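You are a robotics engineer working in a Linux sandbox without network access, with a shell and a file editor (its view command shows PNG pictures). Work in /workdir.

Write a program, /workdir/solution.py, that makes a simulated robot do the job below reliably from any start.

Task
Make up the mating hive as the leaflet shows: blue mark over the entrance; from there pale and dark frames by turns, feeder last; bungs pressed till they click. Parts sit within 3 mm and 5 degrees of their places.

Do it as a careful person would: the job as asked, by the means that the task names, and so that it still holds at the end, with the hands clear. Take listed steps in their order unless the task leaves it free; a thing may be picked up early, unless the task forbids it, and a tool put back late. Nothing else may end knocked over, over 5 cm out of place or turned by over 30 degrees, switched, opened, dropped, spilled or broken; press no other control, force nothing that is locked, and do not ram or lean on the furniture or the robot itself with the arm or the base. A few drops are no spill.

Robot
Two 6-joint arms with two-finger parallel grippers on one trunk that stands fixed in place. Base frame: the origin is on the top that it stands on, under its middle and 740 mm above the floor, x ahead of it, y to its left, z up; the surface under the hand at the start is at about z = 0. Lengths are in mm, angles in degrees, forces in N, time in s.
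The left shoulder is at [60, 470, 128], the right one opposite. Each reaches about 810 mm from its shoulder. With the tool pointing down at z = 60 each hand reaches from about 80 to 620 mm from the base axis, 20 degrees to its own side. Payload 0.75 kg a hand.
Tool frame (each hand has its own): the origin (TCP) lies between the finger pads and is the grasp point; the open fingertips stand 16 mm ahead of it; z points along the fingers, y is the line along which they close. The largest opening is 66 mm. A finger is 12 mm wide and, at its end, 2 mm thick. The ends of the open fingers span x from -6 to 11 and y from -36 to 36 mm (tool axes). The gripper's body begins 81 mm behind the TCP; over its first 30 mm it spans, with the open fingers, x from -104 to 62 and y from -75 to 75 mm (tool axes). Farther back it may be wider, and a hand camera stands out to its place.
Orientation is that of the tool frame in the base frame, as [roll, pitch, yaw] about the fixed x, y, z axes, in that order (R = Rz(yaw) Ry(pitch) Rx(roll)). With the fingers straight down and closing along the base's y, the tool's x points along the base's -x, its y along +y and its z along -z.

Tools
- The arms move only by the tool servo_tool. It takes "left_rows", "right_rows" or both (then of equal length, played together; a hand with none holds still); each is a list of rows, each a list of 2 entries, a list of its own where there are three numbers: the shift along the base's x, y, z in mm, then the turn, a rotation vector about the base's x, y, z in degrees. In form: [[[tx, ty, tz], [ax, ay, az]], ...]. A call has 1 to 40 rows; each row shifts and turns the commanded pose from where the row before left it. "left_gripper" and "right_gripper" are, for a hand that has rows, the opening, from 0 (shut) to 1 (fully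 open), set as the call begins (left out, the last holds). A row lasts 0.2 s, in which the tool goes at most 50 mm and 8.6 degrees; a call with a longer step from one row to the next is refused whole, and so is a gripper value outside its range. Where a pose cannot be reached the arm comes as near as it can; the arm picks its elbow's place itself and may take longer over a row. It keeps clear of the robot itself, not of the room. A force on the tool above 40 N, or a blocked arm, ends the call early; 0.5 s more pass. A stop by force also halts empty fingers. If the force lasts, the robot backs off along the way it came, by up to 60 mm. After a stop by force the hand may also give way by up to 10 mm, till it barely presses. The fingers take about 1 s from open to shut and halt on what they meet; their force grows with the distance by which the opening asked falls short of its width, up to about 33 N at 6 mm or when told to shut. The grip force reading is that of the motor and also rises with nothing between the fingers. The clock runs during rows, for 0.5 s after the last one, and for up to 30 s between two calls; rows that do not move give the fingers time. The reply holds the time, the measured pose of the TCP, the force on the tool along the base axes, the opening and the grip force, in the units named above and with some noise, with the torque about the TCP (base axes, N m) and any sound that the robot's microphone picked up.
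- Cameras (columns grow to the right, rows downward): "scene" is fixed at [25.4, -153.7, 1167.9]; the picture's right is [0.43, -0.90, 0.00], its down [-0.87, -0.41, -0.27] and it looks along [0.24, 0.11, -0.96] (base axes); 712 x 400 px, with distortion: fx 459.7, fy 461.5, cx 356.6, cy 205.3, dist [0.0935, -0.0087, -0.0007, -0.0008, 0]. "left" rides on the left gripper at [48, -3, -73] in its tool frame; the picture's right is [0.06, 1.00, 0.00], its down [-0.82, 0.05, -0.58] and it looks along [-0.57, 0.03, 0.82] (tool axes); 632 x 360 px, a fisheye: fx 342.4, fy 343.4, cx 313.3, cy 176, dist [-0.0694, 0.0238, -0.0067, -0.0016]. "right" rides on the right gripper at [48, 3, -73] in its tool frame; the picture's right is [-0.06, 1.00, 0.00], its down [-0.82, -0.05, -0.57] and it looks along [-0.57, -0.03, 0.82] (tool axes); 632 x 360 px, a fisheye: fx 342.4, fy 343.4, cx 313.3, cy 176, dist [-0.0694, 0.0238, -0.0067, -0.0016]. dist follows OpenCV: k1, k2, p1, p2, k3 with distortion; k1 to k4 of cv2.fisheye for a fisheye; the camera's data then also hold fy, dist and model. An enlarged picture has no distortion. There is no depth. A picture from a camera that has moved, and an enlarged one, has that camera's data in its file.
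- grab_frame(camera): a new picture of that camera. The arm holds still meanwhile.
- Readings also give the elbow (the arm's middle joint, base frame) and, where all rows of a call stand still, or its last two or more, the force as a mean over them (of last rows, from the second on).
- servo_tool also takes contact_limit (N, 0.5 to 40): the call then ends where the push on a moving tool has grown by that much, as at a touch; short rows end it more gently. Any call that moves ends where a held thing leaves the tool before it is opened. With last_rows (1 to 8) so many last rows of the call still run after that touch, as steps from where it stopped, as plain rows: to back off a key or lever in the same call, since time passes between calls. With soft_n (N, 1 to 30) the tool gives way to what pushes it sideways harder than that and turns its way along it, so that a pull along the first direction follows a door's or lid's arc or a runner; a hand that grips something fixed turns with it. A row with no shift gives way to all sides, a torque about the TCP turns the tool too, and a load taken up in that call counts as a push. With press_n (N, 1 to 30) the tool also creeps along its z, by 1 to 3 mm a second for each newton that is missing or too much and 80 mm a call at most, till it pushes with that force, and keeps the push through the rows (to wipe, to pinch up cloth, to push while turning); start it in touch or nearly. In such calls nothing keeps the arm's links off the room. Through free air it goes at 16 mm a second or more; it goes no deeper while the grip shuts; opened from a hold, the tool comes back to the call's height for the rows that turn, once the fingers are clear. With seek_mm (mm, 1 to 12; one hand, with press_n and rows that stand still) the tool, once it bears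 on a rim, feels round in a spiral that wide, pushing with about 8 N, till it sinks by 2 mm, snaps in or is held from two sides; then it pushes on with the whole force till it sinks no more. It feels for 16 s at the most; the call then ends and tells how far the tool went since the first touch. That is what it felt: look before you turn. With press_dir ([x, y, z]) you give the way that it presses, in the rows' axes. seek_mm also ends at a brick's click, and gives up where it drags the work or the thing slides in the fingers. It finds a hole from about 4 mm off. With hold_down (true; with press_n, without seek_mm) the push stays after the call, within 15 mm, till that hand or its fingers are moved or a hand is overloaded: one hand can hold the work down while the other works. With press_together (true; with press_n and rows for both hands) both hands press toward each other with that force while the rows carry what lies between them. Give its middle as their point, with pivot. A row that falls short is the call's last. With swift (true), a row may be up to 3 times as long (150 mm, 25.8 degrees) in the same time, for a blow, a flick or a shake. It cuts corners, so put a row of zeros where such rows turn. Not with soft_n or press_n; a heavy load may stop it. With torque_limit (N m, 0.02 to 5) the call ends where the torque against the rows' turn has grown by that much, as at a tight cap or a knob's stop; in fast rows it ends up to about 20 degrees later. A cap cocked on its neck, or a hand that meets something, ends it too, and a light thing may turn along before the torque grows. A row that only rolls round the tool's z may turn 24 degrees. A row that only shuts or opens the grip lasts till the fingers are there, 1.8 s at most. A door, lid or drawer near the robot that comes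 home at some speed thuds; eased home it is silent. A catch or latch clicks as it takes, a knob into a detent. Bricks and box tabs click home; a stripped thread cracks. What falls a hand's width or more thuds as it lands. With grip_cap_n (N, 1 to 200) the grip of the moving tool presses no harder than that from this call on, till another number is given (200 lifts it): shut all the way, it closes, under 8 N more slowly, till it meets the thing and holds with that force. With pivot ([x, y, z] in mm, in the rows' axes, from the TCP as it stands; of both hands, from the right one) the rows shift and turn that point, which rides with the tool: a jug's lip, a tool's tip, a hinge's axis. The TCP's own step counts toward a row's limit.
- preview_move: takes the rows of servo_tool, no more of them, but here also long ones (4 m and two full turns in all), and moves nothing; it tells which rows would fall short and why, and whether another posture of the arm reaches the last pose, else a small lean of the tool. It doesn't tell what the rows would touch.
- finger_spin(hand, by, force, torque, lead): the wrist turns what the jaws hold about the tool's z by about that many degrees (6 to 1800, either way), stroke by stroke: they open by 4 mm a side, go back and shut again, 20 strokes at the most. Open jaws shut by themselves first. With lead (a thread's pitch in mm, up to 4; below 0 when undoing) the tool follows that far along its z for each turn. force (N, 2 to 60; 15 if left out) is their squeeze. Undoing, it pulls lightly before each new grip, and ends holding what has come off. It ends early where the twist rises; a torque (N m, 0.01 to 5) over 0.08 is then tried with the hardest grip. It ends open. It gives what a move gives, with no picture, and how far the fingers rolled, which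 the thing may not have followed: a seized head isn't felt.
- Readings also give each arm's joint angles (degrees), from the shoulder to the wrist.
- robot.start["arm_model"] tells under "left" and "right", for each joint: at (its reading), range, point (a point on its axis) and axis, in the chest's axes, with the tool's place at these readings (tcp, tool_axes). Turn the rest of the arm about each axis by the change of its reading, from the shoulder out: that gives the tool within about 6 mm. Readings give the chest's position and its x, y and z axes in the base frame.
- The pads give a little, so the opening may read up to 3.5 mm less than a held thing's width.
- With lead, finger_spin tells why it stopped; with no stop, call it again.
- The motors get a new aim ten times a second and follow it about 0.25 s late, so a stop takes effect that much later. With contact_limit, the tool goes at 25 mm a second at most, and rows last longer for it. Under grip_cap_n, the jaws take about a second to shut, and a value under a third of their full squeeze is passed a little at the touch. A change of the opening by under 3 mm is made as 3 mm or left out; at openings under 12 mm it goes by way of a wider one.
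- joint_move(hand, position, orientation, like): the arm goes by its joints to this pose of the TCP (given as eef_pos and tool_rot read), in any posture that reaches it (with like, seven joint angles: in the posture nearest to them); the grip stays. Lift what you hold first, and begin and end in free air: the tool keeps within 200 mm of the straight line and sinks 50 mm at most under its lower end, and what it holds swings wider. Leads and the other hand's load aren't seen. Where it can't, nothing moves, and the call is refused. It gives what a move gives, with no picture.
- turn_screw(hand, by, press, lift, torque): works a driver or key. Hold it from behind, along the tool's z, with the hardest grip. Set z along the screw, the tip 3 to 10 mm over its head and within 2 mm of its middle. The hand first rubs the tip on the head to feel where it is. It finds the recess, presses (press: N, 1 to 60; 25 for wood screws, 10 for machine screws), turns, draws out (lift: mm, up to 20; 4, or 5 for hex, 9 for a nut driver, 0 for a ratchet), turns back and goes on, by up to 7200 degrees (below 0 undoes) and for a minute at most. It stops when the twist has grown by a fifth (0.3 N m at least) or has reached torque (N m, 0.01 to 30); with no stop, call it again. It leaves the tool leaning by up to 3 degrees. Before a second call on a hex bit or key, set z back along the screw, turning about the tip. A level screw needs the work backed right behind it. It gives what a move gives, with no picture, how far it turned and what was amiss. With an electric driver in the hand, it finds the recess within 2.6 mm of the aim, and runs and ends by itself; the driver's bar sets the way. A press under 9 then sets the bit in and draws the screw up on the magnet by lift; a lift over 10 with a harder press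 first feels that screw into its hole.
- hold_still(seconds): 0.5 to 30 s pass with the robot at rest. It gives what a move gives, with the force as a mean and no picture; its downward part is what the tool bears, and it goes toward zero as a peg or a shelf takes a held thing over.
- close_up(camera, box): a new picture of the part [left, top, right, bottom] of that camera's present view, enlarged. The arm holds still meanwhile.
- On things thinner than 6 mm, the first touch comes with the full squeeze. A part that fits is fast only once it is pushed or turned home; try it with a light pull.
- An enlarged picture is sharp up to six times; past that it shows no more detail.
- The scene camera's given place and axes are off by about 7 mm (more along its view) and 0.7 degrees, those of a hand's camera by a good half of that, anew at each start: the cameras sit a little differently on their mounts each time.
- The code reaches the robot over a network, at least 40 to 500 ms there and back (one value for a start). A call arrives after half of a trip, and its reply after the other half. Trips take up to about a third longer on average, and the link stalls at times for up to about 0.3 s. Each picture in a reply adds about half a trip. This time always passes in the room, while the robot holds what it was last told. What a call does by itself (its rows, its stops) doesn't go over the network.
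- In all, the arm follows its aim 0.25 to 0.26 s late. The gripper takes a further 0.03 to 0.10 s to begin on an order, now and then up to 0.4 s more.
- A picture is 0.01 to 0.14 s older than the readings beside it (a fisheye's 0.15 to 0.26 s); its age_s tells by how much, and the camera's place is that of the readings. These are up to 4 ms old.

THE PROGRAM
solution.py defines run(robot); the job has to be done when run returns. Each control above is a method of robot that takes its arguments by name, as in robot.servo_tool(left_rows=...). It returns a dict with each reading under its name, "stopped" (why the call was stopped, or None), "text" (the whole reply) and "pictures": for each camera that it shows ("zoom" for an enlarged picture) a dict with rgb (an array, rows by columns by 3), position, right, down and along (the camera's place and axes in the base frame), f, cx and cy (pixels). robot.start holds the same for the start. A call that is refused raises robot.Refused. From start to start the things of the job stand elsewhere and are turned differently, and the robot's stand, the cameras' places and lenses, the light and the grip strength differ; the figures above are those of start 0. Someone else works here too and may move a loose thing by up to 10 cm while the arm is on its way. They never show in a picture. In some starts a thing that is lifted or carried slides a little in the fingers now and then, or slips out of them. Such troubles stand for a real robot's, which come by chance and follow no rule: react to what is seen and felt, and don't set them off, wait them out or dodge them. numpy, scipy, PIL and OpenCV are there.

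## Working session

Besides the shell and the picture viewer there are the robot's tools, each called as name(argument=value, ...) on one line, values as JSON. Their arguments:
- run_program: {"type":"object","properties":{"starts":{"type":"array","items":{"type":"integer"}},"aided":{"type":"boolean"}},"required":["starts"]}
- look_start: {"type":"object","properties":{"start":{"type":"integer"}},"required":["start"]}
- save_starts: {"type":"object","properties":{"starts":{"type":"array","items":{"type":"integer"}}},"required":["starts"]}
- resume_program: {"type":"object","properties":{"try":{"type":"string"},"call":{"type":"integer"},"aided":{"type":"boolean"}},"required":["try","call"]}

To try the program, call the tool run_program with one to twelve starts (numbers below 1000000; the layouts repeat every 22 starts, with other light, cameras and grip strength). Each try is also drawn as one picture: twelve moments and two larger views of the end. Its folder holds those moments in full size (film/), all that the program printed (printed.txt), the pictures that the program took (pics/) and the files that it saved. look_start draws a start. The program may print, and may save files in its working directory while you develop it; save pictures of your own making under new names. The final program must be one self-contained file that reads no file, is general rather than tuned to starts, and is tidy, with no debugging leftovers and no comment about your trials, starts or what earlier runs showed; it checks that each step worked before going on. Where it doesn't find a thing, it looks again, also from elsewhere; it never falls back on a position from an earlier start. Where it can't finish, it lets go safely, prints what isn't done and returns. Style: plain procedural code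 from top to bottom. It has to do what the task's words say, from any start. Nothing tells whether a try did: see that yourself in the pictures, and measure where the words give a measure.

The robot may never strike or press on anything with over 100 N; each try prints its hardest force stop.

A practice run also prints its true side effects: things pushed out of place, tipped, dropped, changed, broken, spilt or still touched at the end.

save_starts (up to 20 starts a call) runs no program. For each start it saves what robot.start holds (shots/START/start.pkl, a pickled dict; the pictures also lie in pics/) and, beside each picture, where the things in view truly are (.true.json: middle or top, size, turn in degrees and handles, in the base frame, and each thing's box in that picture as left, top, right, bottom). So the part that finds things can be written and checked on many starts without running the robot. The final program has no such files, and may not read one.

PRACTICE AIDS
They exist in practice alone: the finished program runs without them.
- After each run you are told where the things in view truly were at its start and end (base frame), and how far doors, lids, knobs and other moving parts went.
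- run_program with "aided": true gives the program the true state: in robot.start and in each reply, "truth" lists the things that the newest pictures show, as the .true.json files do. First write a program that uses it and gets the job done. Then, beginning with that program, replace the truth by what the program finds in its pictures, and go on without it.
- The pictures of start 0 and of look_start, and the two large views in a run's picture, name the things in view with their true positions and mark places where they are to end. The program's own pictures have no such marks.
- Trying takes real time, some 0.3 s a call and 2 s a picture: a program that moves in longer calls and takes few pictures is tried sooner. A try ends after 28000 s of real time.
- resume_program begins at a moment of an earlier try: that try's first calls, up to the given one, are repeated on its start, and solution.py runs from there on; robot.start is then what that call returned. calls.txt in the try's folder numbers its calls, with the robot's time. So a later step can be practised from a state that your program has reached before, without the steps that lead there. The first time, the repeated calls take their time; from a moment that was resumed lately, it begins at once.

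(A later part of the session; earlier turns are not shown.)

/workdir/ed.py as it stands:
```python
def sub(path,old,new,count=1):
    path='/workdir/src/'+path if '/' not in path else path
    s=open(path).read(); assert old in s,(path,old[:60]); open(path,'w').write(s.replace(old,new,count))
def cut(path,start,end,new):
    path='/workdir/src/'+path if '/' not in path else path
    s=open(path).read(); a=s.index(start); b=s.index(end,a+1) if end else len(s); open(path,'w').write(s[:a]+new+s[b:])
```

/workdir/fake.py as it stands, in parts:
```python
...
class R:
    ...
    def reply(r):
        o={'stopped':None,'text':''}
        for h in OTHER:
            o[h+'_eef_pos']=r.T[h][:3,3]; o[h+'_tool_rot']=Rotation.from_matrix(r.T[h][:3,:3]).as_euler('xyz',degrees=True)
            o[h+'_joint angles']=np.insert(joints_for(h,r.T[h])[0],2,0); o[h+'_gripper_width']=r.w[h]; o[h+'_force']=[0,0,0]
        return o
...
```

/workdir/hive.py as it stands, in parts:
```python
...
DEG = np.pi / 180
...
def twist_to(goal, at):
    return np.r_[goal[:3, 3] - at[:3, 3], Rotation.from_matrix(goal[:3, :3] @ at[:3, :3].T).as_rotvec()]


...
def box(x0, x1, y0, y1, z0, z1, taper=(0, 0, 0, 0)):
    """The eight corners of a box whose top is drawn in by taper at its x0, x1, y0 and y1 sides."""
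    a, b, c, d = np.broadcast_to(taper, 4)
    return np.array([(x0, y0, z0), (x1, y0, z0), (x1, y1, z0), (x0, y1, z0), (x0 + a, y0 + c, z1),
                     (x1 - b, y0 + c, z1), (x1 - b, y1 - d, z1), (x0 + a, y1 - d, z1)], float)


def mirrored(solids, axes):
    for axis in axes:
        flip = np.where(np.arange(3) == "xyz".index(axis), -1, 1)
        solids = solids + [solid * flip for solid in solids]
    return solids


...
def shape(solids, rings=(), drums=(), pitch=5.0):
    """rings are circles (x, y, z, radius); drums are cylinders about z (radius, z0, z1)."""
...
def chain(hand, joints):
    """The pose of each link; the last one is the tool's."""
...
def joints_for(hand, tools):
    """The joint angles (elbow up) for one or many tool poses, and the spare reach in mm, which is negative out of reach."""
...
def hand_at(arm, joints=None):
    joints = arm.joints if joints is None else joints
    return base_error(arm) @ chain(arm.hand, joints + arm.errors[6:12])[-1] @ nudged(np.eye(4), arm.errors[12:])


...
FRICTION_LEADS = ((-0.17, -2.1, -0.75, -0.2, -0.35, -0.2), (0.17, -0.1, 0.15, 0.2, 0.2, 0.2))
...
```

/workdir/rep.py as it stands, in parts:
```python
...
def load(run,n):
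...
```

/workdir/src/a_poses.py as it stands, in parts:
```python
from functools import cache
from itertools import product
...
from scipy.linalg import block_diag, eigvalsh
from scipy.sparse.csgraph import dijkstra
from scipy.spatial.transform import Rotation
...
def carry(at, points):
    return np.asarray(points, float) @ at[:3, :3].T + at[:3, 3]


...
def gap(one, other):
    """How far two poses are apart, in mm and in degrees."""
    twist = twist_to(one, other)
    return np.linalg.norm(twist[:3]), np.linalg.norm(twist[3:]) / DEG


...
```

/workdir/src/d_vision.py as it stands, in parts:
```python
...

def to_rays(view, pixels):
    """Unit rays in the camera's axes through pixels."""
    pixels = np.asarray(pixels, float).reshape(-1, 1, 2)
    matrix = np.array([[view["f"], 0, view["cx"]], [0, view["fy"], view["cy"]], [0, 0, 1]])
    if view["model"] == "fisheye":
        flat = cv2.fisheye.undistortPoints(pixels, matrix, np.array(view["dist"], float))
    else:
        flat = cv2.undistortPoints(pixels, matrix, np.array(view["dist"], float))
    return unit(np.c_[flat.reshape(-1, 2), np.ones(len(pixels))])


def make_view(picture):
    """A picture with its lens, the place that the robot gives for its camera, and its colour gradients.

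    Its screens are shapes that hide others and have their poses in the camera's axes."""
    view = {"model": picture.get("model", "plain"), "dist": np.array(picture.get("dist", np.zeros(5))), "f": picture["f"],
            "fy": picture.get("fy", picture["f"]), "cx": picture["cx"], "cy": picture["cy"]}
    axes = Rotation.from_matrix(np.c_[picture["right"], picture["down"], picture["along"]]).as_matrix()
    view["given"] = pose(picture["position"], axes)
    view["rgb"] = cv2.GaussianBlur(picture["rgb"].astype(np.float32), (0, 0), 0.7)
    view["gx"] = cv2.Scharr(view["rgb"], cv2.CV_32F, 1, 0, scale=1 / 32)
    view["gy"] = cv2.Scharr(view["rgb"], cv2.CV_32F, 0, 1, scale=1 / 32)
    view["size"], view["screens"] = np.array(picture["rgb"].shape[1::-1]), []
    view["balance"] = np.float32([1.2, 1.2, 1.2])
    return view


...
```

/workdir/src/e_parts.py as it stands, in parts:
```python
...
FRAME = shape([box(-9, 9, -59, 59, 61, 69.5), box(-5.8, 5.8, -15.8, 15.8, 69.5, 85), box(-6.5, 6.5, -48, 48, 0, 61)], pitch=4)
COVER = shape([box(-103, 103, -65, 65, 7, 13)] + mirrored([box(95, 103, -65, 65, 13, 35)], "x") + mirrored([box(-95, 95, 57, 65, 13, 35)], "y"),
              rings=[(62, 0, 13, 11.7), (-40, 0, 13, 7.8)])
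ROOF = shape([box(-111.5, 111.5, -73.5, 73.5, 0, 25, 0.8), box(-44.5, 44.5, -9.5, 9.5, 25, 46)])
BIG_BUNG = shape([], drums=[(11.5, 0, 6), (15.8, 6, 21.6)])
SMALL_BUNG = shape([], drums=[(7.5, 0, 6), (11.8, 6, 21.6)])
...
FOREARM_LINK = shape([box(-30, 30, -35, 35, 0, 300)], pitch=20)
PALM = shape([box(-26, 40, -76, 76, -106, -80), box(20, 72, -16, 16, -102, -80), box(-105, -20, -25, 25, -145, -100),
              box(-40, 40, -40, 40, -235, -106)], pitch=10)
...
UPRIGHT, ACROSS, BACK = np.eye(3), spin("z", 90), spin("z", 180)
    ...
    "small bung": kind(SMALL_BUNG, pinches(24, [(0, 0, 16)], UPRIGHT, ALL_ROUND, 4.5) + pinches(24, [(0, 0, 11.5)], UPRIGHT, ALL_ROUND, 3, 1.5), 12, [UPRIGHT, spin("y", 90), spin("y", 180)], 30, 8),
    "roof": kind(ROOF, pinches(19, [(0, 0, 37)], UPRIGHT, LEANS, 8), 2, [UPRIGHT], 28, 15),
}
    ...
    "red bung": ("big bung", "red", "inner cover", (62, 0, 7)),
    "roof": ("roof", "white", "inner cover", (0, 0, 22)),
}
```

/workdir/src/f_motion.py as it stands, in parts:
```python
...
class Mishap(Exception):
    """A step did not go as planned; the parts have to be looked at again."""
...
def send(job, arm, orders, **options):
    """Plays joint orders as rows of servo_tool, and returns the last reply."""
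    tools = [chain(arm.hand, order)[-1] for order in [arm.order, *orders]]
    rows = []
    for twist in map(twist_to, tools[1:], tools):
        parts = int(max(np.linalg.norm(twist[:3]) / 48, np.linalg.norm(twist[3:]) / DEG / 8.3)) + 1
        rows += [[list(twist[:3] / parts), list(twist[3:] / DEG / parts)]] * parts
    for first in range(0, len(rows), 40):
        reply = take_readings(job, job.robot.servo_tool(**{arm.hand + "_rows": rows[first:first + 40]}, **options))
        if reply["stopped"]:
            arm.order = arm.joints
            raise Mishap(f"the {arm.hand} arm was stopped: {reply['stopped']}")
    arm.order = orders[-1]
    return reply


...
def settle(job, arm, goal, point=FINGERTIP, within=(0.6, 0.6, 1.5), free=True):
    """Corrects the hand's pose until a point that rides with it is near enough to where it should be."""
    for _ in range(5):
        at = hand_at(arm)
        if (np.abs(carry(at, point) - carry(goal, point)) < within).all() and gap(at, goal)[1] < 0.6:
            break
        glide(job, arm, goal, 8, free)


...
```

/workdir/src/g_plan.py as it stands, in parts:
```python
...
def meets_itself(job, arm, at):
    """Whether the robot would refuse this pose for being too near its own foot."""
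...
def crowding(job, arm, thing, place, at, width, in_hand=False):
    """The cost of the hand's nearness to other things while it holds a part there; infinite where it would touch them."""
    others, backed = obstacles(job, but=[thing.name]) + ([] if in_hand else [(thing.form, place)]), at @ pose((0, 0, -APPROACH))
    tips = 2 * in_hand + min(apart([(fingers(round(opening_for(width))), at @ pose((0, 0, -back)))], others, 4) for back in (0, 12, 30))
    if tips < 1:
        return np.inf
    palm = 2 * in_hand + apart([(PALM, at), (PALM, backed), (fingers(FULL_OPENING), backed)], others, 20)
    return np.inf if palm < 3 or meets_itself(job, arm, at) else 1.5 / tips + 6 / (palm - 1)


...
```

```bash
cd /workdir && sed -n 1,200p runs/021_start4/log.txt | cut -c1-190 | sed -n 18,100p
```

```text
[  95 c35]   look17 r:443/0.68 d2.5/0.4 | floor 342/0.65 at[362.9 -45.4   9.6] d[-1.  -0.2  0. ][ 0.  0. -0.]
[ 105 c38]   look18 r:417/0.71 d1.3/0.2 | floor 286/0.68 at[363.1 -45.6   9.6] d[ 0.2 -0.2  0.1][ 0.  0. -0.]
[ 108 c39] CHECKPOINT entrance block call 39
[ 108 c39] PLAN19 entrance block left  w 12 tip [ 0. 25.  3.] lean 6>0@-29 camunder goal [282.6 -46.3  21.5]
[ 117 c43]   look20 l:188/0.69 d1.3/0.1
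[ 118 c43]   locate21 l entrance block 25 True plain 0.64 126/0.88 mid[238.1 128.3  15.5] up[ 0.09 -0.02  1.  ] yaw1 d[-0.  -0.1 -0.3] 
[ 137 c51]    STOPPED stopped in row 4 (left hand): the force on the tool passed its limit at 45 N (the readings are from after the stop); the commanded pose is now the measured one | t: 140
[ 137 c51] MISHAP the left arm was stopped: stopped in row 4 (left hand): the force on the tool passed its limit at 45 N (the readings are from after the stop); the commanded pose is now the
[ 141 c54] PLAN22 entrance block left  w 12 tip [ -0. -25.   4.] lean 5>0@-29 camtop goal [282.6 -46.3  21.5]
[ 145 c57]   look23 l:210/0.67 d0.3/0.1
[ 145 c57]   locate24 l entrance block 25 True plain 0.55 69/0.88 mid[237.8 127.   15.1] up[0.06 0.03 1.  ] yaw1 d[-0.3 -1.2 -0.4] 
[ 166 c68]    unsettled [ 1.9 -2.4  6.3] 1.1
[ 167 c69]    width 11.2 of 12
[ 176 c71]    OFF left [ 0.3  4.6 -1.1 -0.4  1.   1.1]  left joints allow a turn about the tool's z of: [200.0, -140.0] chest position: [-0.0, 0.0, 128.1] chest axes: [[1.0, 0.0, 0.0], [0.0,
[ 187 c73]    OFF left [-0.3  2.7 -3.6  0.7  3.5 -0.4] ] left joints allow a turn about the tool's z of: [330.0, -20.0] chest position: [-0.0, 0.0, 128.1] chest axes: [[1.0, 0.0, 0.0], [0.0,
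[ 192 c76]   look25 l:149/0.78 d1.0/0.1 r:427/0.69 d1.3/0.3 | entrance block 163/0.78 at[284.4 -49.   62.8] d[ 0.1 -2.7  3.5][ 0.2  0.1 -0.2]
[ 208 c85]    lower [-0.1  0.2 -0.1] [ 0.  -0.  -0.2] F [1.6, -3.7, 11.0] w 11.2
[ 215 c90]   look26 l:283/0.72 d0.4/0.1 r:458/0.70 d0.3/0.1 | entrance block 205/0.86 at[280.9 -46.5  21.8] d[-1.6 -0.5  0.4][-0.   5.   0.2]
[ 215 c90] PLAN27 entrance block right  w 12 tip [ 1. -0.  5.] lean 5>0@-29 camtop goal [282.6 -46.3  21.5]
[ 220 c91]    OFF left [-0.  -3.3  3.2  0.  -3.5  0.2]  left joints allow a turn about the tool's z of: [140.0, -200.0] chest position: [-0.0, 0.0, 128.1] chest axes: [[1.0, 0.0, 0.0], [0.0,
[ 224 c93]   look28 r:259/0.66 d0.8/0.2
[ 224 c93]   locate29 r entrance block 25 True plain 0.64 92/0.92 mid[283.1 -45.4  27.7] up[ 0.05 -0.01  1.  ] yaw0 d[ 1.6  1.1 -1. ] 
[ 224 c93] PLAN30 entrance block right  w 12 tip [ 0. -0.  4.] lean 3>0@-29 camtop goal [282.6 -46.3  21.5]
[ 226 c95]   look31 r:231/0.67 d0.4/0.0
[ 227 c95]   locate32 r entrance block 25 True plain 0.62 90/0.92 mid[282.8 -31.4  28. ] up[ 0.03 -0.03  1.  ] yaw0 d[-0.3 14.   0.3] 
[ 227 c95] PLAN33 entrance block right  w 12 tip [-0. -0.  4.] lean 2>0@-29 camtop goal [282.6 -46.3  21.5]
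[ 229 c97]   look34 r:215/0.66 d0.4/0.0
[ 230 c97]   locate35 r entrance block 25 True plain 0.62 89/0.94 mid[282.5 -46.1  28.9] up[ 0.01 -0.02  1.  ] yaw0 d[ -0.3 -14.7   0.9] 
[ 230 c97] PLAN36 entrance block right  w 12 tip [-0.  0.  3.] lean 1>0@-29 camtop goal [282.6 -46.3  21.5]
[ 232 c99]   look37 r:194/0.67 d0.9/0.0
[ 233 c99]   locate38 r entrance block 25 True plain 0.62 69/0.92 mid[282.5 -45.8  28.6] up[ 0.   -0.02  1.  ] yaw0 d[-0.   0.3 -0.3] 
[ 235 c101]   look39 r:265/0.74 d0.7/0.0 l:663/0.64 d1.8/0.1 | entrance block 208/0.80 at[282.5 -46.3  21.5] d[-0.  -0.4 -0.1][ 1.3 -0.6  0. ]
[ 235 c101] DONE entrance block 6 [-0.1 -0.  -0. ] [ 0.  -0.7 -0. ]
[ 235 c101] CHECKPOINT body call 101
[ 235 c101] PLAN40 body left  w 5 tip [ 3. 62. 81.] lean 15>15@0 camtop goal [379.1 -45.4  36.2]
[ 243 c104]   look41 l:83/0.82 d0.7/0.1
[ 243 c104]   locate42 l body 25 True plain 0.34 346/0.52 mid[392.9 129.4  59.9] up[0. 0. 1.] yaw-179 d[ 0.9  0.4 -0.7] mark
[ 252 c113]    unsettled [ 0.5  1.2 -0.1] 0.2
[ 253 c114]    width 4.7 of 5
[ 268 c120]   look43 l:225/0.56 d0.7/0.1 r:775/0.61 d0.5/0.1 | body 740/0.58 at[378.9 -45.1  50.9] d[ 0.2  1.8 -1.8][ 0.7 -0.1  0.1]
[ 281 c126]    lower [-1.   1.2 -1. ] [-0.1 -0.3 -0.1] F [3.3, -6.5, 12.3] w 4.7
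[ 289 c131]   look44 l:471/0.63 d0.9/0.1 r:832/0.65 d0.7/0.1 | body 906/0.64 at[378.5 -45.2  35.7] d[-0.1 -0.8  0.3][0.2 0.3 0.1]
[ 289 c131] DONE body 1 [-0.6  0.2 -0.4] [ 0. -0. -0.]
[ 289 c131] CHECKPOINT feeder call 131
[ 289 c131] PLAN45 feeder right  w 31.6 tip [ 3. -0. 75.] lean 35>35@0 camtop goal [456.5 -44.5  47.9]
[ 298 c134]   look46 r:168/0.66 d0.4/0.1
[ 298 c134]   locate47 r feeder 25 True plain 0.46 173/0.62 mid[ 365.2 -220.2   54.1] up[-0.03  0.02  1.  ] yaw1 d[-1.1  0.6 -0.9] 
[ 314 c145]    width 31.0 of 31.6
[ 327 c150]   look48 r:426/0.65 d0.6/0.1 l:611/0.55 d0.8/0.1 | feeder 212/0.49 at[456.8 -49.6 140.5] d[ 0.8 -4.1  3. ][-2.9 -0.7 -1.2]
[ 337 c155]   look49 r:292/0.79 d0.6/0.2 l:514/0.60 d0.4/0.0 | feeder 175/0.56 at[456.4 -45.3  80.9] d[-0.   0.6 -0.3][-0.1  0.1  0.2]
[ 352 c163]    lower [1.3 1.1 2.1] [-0.5 -0.6  0.5] F [-1.5, 1.9, 8.3] w 31.0
[ 360 c168]   look50 r:566/0.63 d0.8/0.1 l:629/0.65 d0.4/0.1 | feeder 288/0.56 at[457.6 -43.4  47.5] d[-1.2  0.7 -2.7][1.1 1.9 0.3]
[ 360 c168] DONE feeder 1 [ 1.1  1.1 -0.4] [0.6 1.3 0.8]
[ 360 c168] CHECKPOINT dark frame 1 call 168
[ 360 c168] PLAN51 dark frame 1 right  w 31.6 tip [-1. -0. 74.] lean 15>15@0 camtop goal [326.5 -45.7  47.6]
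[ 369 c172]   look52 r:433/0.65 d0.5/0.1
[ 370 c172]   locate53 r dark frame 1 25 True plain 0.46 102/0.57 mid[ 239.2 -221.7   55.8] up[-0.04  0.02  1.  ] yaw1 d[-1.1  0.3  0.8] 
[ 399 c183]   look54 r:447/0.65 d0.2/0.1 l:838/0.61 d0.8/0.1 | dark frame 1 301/0.54 at[322.9 -43.3 143.1] d[-2.9  1.5 -0.6][ 0.8  2.3 -0.1]
[ 407 c187]   look55 r:376/0.63 d0.1/0.0 l:760/0.63 d0.1/0.0 | dark frame 1 264/0.57 at[326.1 -45.9  82.1] d[-0.3 -0.1  0.1][ 0.   0.1 -0.2]
[ 419 c194]    lower [ 0.1  0.2 -0.1] [ 0.1  0.  -0. ] F [1.7, 3.5, 10.1] w 31.0
[ 427 c199]   look56 r:451/0.64 d0.3/0.1 l:777/0.62 d0.1/0.0 | dark frame 1 259/0.62 at[323.1 -44.3  47.1] d[-3.3  1.  -0.4][ 1.   2.6 -0.1]
[ 427 c199] DONE dark frame 1 1 [-3.4  1.4 -0.5] [ 1.2  2.7 -0.1]
[ 427 c199] CHECKPOINT dark frame 2 call 199
[ 427 c199] PLAN57 dark frame 2 right  w 31.6 tip [-2.  0. 74.] lean 20>20@0 camtop goal [378.5 -45.2  47.7]
[ 436 c203]   look58 r:221/0.65 d0.7/0.1
[ 436 c203]   locate59 r dark frame 2 25 True plain 0.53 129/0.64 mid[ 324.9 -221.9   53.7] up[0.01 0.   1.  ] yaw1 d[ 0.6 -0.7 -1.3] 
[ 464 c212]   look60 r:474/0.66 d0.3/0.1 l:840/0.62 d0.3/0.1 | dark frame 2 261/0.56 at[377.4 -43.8 146.9] d[0.3 0.3 1.2][ 0.  -0.4 -0. ]
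[ 472 c216]   look61 r:361/0.63 d0.2/0.1 l:789/0.64 d0.1/0.0 | dark frame 2 235/0.61 at[377.5 -44.   81.5] d[-0.4  0.3 -0.1][ 0.1  0.2 -0.2]
[ 486 c224]    lower [-1.1 -0.9  0.3] [-0.1  0.1 -0.3] F [2.0, 3.8, 3.1] w 31.0
[ 494 c229]   look62 r:422/0.62 d0.5/0.1 l:817/0.63 d0.1/0.0 | dark frame 2 220/0.62 at[377.3 -45.9  47.5] d[ 0.1  0.4 -0.4][0.6 0.3 0.1]
[ 494 c229] DONE dark frame 2 1 [-1.2 -0.6 -0.2] [ 0.5  0.4 -0.2]
[ 494 c229] CHECKPOINT dark frame 3 call 229
[ 494 c229] PLAN63 dark frame 3 right  w 31.6 tip [ 3. -0. 75.] lean 30>30@0 camtop goal [430.5 -44.8  47.8]
[ 500 c233]   look64 r:287/0.71 d0.5/0.1
[ 500 c233]   locate65 r dark frame 3 25 True plain 0.57 146/0.65 mid[ 450.2 -220.3   55.2] up[-0. -0.  1.] yaw1 d[-0.1 -0.4  0.2] 
[ 510 c241]    unsettled [0.2 1.2 0.4] 0.3
[ 527 c247]   look66 r:363/0.68 d0.4/0.1 l:828/0.65 d0.2/0.1 | dark frame 3 250/0.56 at[434.1 -47.8 143.4] d[ 0.2 -0.9 -0. ][-0.4 -0.5  0.1]
[ 537 c252]   look67 r:224/0.74 d0.1/0.0 l:726/0.67 d0.1/0.0 | dark frame 3 209/0.62 at[432.2 -46.1  77.4] d[ 0.3  0.1 -0. ][-0.  -0.1 -0.1]
[ 544 c257]    unsettled [-0.7 -0.4 -1.2] 0.3
[ 551 c260]    lower [ 3.1  1.9 25. ] [ 0.8 -1.3 -0. ] F [-2.6, -3.3, 8.9] w 31.0
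[ 557 c263]   look68 r:243/0.69 d0.0/0.0 l:723/0.67 d0.1/0.0 | dark frame 3 218/0.56 at[427.2 -42.6  79.1] d[-2.2  1.7  0.4][1.2 1.5 0.2]
[ 564 c268]    unsettled [ 0.4 -1.3 -1.5] 0.4
[ 577 c275]    lower [ 0.6 -0.9 -0.4] [ 0.1 -0.5  0.1] F [1.7, 3.8, 10.1] w 31.0
```

```bash
cd /workdir && cat > t30.py <<'E'
from rep import *
np.set_printoptions(precision=1,suppress=True,linewidth=200)
for run in ('021_start0','021_start4'):
  for h in ('left','right'):
    last=None; print(run,h)
    for f in sorted(glob.glob(f'runs/{run}/st*.pkl'))[:115]:
        st=pickle.load(open(f,'rb')); a=st['arms'][h]; l=a['lead'].mean(0)
        if last is None or np.abs(l-last).max()>1.3:
            e=twist_to(chain(h,a['order']-np.mean(FRICTION_LEADS,0))[-1],chain(h,a['joints'])[-1])
            print('  ',f[-7:-4],st.get('thing'),a['held'],l,a['joints'].round(),e[:3].round(),(e[3:]/DEG).round(1),'spare',joints_for(h,chain(h,a['joints'])[-1])[1].round()); last=l
E
timeout 100 python3 t30.py; sed -n 1,6p runs/021_start0/calls.txt | cut -c1-250
```

```text
021_start0 left
   001 None None [ 0.1 -1.1 -0.3  0.  -0.1  0.1] [-35. -15.  85.  -0. 100.  -0.] [ 3.  2. -3.] [-0.5  0.7 -0.1] spare 63.0
   033 None None [ 0.3 -1.1  2.5  0.  -3.2  0.1] [ 53. -10. 108.   9.  67. -32.] [ -1.   4. -11.] [-1.4 -0.8  0.7] spare 156.0
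   040 body body [-0.5 -3.3  4.2  1.3 -3.8  1. ] [  58.   40.   46.  -13.   88. -123.] [-0.  4.  9.] [-3.2 -0.4  1.2] spare 28.0
   049 None None [-0.4 -2.5  4.9  0.9 -4.4 -1. ] [ 36.   8.  75.  18.  90. -64.] [-4.  2. -9.] [-1.7 -0.7  0.5] spare 90.0
   061 None None [-0.5 -4.6  7.8  0.6 -5.9 -1.5] [ 29.  34.  33.  20. 107. -67.] [  1.   2. -17.] [-1.   0.3  0.8] spare 11.0
   067 None None [-0.3 -3.3  5.8  0.6 -4.6 -0.9] [ 38.   2.  83.  18.  87. -64.] [-3.  2. -9.] [-1.4 -0.7  0.8] spare 103.0
   078 None None [ 0.5 -2.3  3.6 -0.7 -4.1  0.7] [68. -4. 85. -1. 93.  5.] [ -0.  -2. -17.] [-0.2 -1.1  0.6] spare 84.0
   080 None None [-0.1 -3.4  5.7  0.2 -5.   0.3] [ 45.  32.  40.   9. 107. -75.] [  0.   1. -17.] [-1.   0.5  0.7] spare 19.0
   090 None None [ 0.3 -3.3  4.2 -0.3 -3.8  0.2] [ -0. -20.  77.   0. 109.  -0.] [ -3.   1. -11.] [ 0.6 -1.3  0.7] spare 35.0
   096 None None [ 1.1 -3.   5.5 -0.8 -4.   0.8] [ 74. -20.  74.   0. 110.  -0.] [ -1.  -3. -19.] [ 0.4 -0.7  0.7] spare 33.0
   108 None None [ 0.4 -2.2  3.7 -1.  -4.   1. ] [-35. -15.  87.   1. 100.  -1.] [  1.   4. -17.] [ 0.8 -0.   1. ] spare 63.0
021_start0 right
   001 None None [-0.  -1.  -0.3 -0.  -0.1  0. ] [-35. -15.  85.   0. 100.  -0.] [ 5. -4. -4.] [ 0.4  0.3 -0.2] spare 63.0
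   058 dark frame 2 dark frame 2 [ 0.1 -2.2  1.2 -0.  -0.9  0.5] [  58.   29.   62.  -17.   80. -126.] [-0. -4. 11.] [ 1.4 -1.  -0.4] spare 59.0
021_start4 left
   001 None None [-0.1 -1.  -0.3  0.2 -0.2 -0.1] [-35. -15.  85.  -0. 100.   0.] [ 4.  2. -4.] [-0.9  0.3 -0.2] spare 62.0
   022 entrance block None [ 0.   0.5 -0.1  0.7 -0.2 -0.7] [ 63.   8. 111.  -7.  57. -26.] [-1. -1.  3.] [-0.2 -0.  -0.1] spare 126.0
   025 entrance block entrance block [ 0.1 -3.3  3.7 -0.1 -3.4 -0.1] [ 65.  42.  53.  -3.  84. 155.] [-2.  2.  9.] [-2.4 -1.3  0. ] spare 40.0
   028 None None [ 0.1 -0.9  1.5 -0.2 -1.  -0. ] [ 55. -15. 113.   7.  60. -29.] [-2.  3. -5.] [ 0.8  0.4 -0.3] spare 136.0
   043 body body [ 0.4 -3.2  3.  -1.5 -2.4  1.2] [  60.   40.   45.  -16.   87. -120.] [-2.  4. 14.] [-1.5 -2.3 -0.2] spare 27.0
   046 None None [ 0.  -1.5  1.3 -0.6 -0.5  0.2] [ 36.  11.  68.  10.  85. -43.] [-4.  4.  2.] [-0.   0.   0.1] spare 71.0
   089 None None [ 0.2 -0.4  0.9 -1.4 -0.7  1.6] [ 35.  -9. 131. -33.  53. -95.] [-2.  3. -5.] [ 0.9 -0.8 -0.1] spare 114.0
   091 inner cover inner cover [ 0.3 -2.2  2.1 -1.4 -1.7  1.5] [  64.   36.   51.  -25.   82. -114.] [-3.  2. 10.] [-1.1 -1.5 -0. ] spare 37.0
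   094 None None [-0.4 -0.3  1.   0.2 -0.3  0. ] [ 38.   5. 119.  11.  81.  32.] [-4.  4. -4.] [-0.1  1.4  0.9] spare 121.0
   096 yellow bung yellow bung [ 0.  -2.4  2.9 -0.9 -2.3  1.1] [  68.   33.   57.  -22.   68. -139.] [-2.  4.  6.] [-1.4 -1.6 -0.1] spare 48.0
   099 None None [-0.1 -0.1  1.  -0.6 -0.8  0.8] [ 58.   3. 126. -23.  84. -24.] [-2.  6. -5.] [1.5 0.1 0.3] spare 110.0
   101 red bung red bung [ 0.1 -2.3  2.9 -2.  -2.6  2. ] [  60.   38.   54.  -26.   55. -142.] [1. 5. 9.] [-1.3 -1.9  0.3] spare 41.0
   104 None None [-0.1 -1.2  1.5 -0.7 -1.1  0.5] [ 43.   3.  65.   7.  94. -32.] [-2.  4. -3.] [ 0.5  0.5 -0. ] spare 64.0
021_start4 right
   001 None None [ 0.1 -1.1 -0.2 -0.  -0.2  0.1] [-35. -15.  85.   0. 100.  -0.] [ 4. -2. -4.] [ 0.3  0.7 -0.2] spare 62.0
1 4.1 s servo_tool
2 4.9 s joint_move
3 10.9 s servo_tool
4 11.7 s joint_move
5 12.8 s servo_tool
6 14.0 s servo_tool
```

```bash
cd /workdir && cp -r src src_ctx4 && cat ed.py && cat > e1.py <<'E'
from ed import *
# hand and shapes
sub('e_parts.py','box(20, 72, -16, 16, -102, -80)','box(20, 72, -16, 16, -102, -66)')
sub('e_parts.py','''COVER = shape([box(-103, 103, -65, 65, 7, 13)] + mirrored([box(95, 103, -65, 65, 13, 35)], "x") + mirrored([box(-95, 95, 57, 65, 13, 35)], "y"),
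              rings=[(62, 0, 13, 11.7), (-40, 0, 13, 7.8)])
ROOF = shape([box(-111.5, 111.5, -73.5, 73.5, 0, 25, 0.8), box(-44.5, 44.5, -9.5, 9.5, 25, 46)])''',
'''COVER = shape([box(-103, 103, -65, 65, 7, 13)] + mirrored([box(95, 103, -65, 65, 13, 35)], "x") + mirrored([box(-95, 95, 57, 65, 13, 35)], "y")
              + mirrored([box(80, 83, 50, 53, 0, 7)], "xy"), rings=[(62, 0, 13, 11.7), (-40, 0, 13, 7.8)])
ROOF = shape([box(-111.5, 111.5, -73.5, 73.5, 20.5, 25, 0.6), box(-44.5, 44.5, -9.5, 9.5, 25, 46)]
             + mirrored([box(105.5, 111.5, -73.5, 73.5, 0, 20.5)], "x") + mirrored([box(-105.5, 105.5, 67.5, 73.5, 0, 20.5)], "y"))''')
sub('e_parts.py','2, [UPRIGHT], 28, 15)','2, [UPRIGHT], 36, 21)')
sub('e_parts.py','"inner cover", (0, 0, 22))','"inner cover", (0, 0, 14.5))')
cut('d_vision.py','def to_rays','def make_view','')
sub('a_poses.py','from functools import cache','from contextlib import suppress\nfrom functools import cache')
sub('a_poses.py','from scipy.sparse.csgraph','from scipy.optimize import linprog\nfrom scipy.sparse.csgraph')
# clearance
sub('g_plan.py','''others, 20)
    return np.inf if palm < 3 or meets_itself(job, arm, at) else 1.5 / tips + 6 / (palm - 1)''','''others, 22)
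    return np.inf if palm < 5 or meets_itself(job, arm, at) else 1.5 / tips + (max(22 - palm, 0) / 4) ** 3''')
# motion
sub('f_motion.py','''            raise Mishap(f"the {arm.hand} arm was stopped: {reply['stopped']}")''','''            raise Mishap(f"the {arm.hand} arm was stopped")''')
sub('f_motion.py','''    for _ in range(5):
        at = hand_at(arm)
        if (np.abs(carry(at, point) - carry(goal, point)) < within).all() and gap(at, goal)[1] < 0.6:
            break
        glide''','''    for corrections in range(5):
        at = hand_at(arm)
        miss = np.abs(carry(at, point) - carry(goal, point))
        if (miss < within).all() and gap(at, goal)[1] < 0.6:
            break
        if corrections > 1 and miss.max() > 4.5:
            raise Mishap(f"the {arm.hand} hand is held up")
        glide''')
E
python3 e1.py && python3 build.py && cat t23.py | head -60; cat t16.py | head -50
```

```text
def sub(path,old,new,count=1):
    path='/workdir/src/'+path if '/' not in path else path
    s=open(path).read(); assert old in s,(path,old[:60]); open(path,'w').write(s.replace(old,new,count))
def cut(path,start,end,new):
    path='/workdir/src/'+path if '/' not in path else path
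    s=open(path).read(); a=s.index(start); b=s.index(end,a+1) if end else len(s); open(path,'w').write(s[:a]+new+s[b:])
import pickle,dev,devworld,sys,time,glob
from hive import *
import hive
NAME={'entrance block':'block','inner cover':'cover','yellow bung':'small bung','red bung':'big bung'}
oldp=hive.plainness; PL=[]
def pl(view,camera,form,at,*a):
    r=oldp(view,camera,form,at,*a); PL.append((r,at)); return r
hive.plainness=pl
for a in sys.argv[1:]:
    s=int(a.strip('s')); W=devworld.world(s%22)
    job=SimpleNamespace(arms={h:new_arm(h) for h in OTHER},things={},parts={n:new_thing(n,*v[:2]) for n,v in STEPS.items()},mark_seen=False,balances={})
    for arm in job.arms.values(): arm.joints=REST_JOINTS-(40,0,0,0,0,0)
    if a[0]=='s':
        st=pickle.load(open(f'shots/{s}/start.pkl','rb')); job.clicked=False; take_readings(job,st); v=dict(make_view(st['pictures']['scene']),arm=None)
    else: v=dict(make_view(stitched(pickle.load(open(sorted(glob.glob(f'runs/*_start{s}/tiles.pkl'))[0],'rb')))),arm=None)
    job.scene_camera=v['given']; screen_arms(job,v,v['given'])
    t=time.time(); ok=find_board(job,v); print(a,'board',ok,round(time.time()-t),ok and (job.things['floor'].at[:3,3]-W['floor'].at[:3,3]).round(1),ok and round(yaw_of(job.things['floor'].at),1),end='')
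    if not ok: print(); continue
    M=W['floor'].at@inverse(job.things['floor'].at); read_rack(job,v); print('  rack',''.join(n[0] for n in sorted(list(job.things)[2:],key=lambda n:job.things[n].at[0,3])))
    for n in ('inner cover','roof','body','entrance block','red bung','yellow bung'):
        PL.clear(); t=time.time(); th=job.parts[n]; ok=locate(job,v,th,np.inf,.3); w=W[NAME.get(n,n)]
        d=lambda at:carry(M@at,th.kind.middle)-carry(w.at,th.kind.middle)
        print(f'   {n:15s}',ok,round(time.time()-t),'true %.2f false %.2f'%tuple(max([0]+[r for r,at in PL if (np.linalg.norm(d(at))<12)==k]) for k in(True,False)),ok and d(th.at).round(),ok and (round(np.degrees(np.arccos(min(1,th.at[:3,2]@w.at[:3,2])))) if 'bung' in n else round(min(gap(M@th.at@l,w.at)[1] for l in th.kind.likenesses))),job.mark_seen if n=='body' else '')
import dev,pickle,sys,time
from devworld import *
class Rob:
    def preview_move(s,**k): return {'text':'ok'}
def desc(h):
    z=h[:3,2]; return f"lean {np.degrees(np.arccos(-z[2])):.0f}@{np.degrees(np.arctan2(z[1],z[0])):.0f} cam{'under' if h[2,0]<0 else 'top'}"
for s in map(int,sys.argv[1:]):
    job=SimpleNamespace(robot=Rob(),arms={h:new_arm(h) for h in OTHER},things=world(s))
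    st=pickle.load(open(f'shots/{s}/start.pkl','rb'))
    for h,a in job.arms.items():
        a.joints=a.order=REST_JOINTS.copy(); v=make_view(st['pictures'][h]); a.lens=v; a.mount=inverse(read_tool(st,h))@v['given']
    F=job.things['floor'].at; B=F@pose((16,0,26)); C=B@pose((0,0,92))
    steps=[('block',F@pose((-81.5,0,12))),('body',B),('feeder',B@pose((78,0,12)))]+[(f'dark frame {i+1}',B@pose((HIVE_SLOTS[1+2*i],0,12))) for i in range(3)]+[(f'pale frame {i+1}',B@pose((HIVE_SLOTS[2*i],0,12))) for i in range(3)]+[('cover',C),('small bung',C@pose((-40,0,5))),('big bung',C@pose((62,0,5))),('roof',C@pose((0,0,22)))]
    print('start',s)
    for name,goal in steps:
        if name not in job.things or (len(sys.argv)>4 and 'frame' in name): continue
        th=job.things[name]
        for i in range(4):
            t0=time.time()
            try: m=plan_move(job,th,goal)
            except Mishap as e: print('  FAIL',e,round(time.time()-t0,1)); break
            if len(sys.argv)<=4 or not m.last or i or name=="block": print('  ',name,m.arm.hand,'w',m.width,'tip',carry(m.grasp,FINGERTIP).round(),desc(th.at@m.grasp),'->',desc(m.hand),'spare',joints_to(m.arm,shifted(m.hand,(0,0,th.kind.lift)))[1].round(),'' if m.last else (m.place[:3,3].round(),m.place[:3,2].round()),round(time.time()-t0,1))
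            th.at=th.home=m.place
            if m.last: break
        th.at=goal
```

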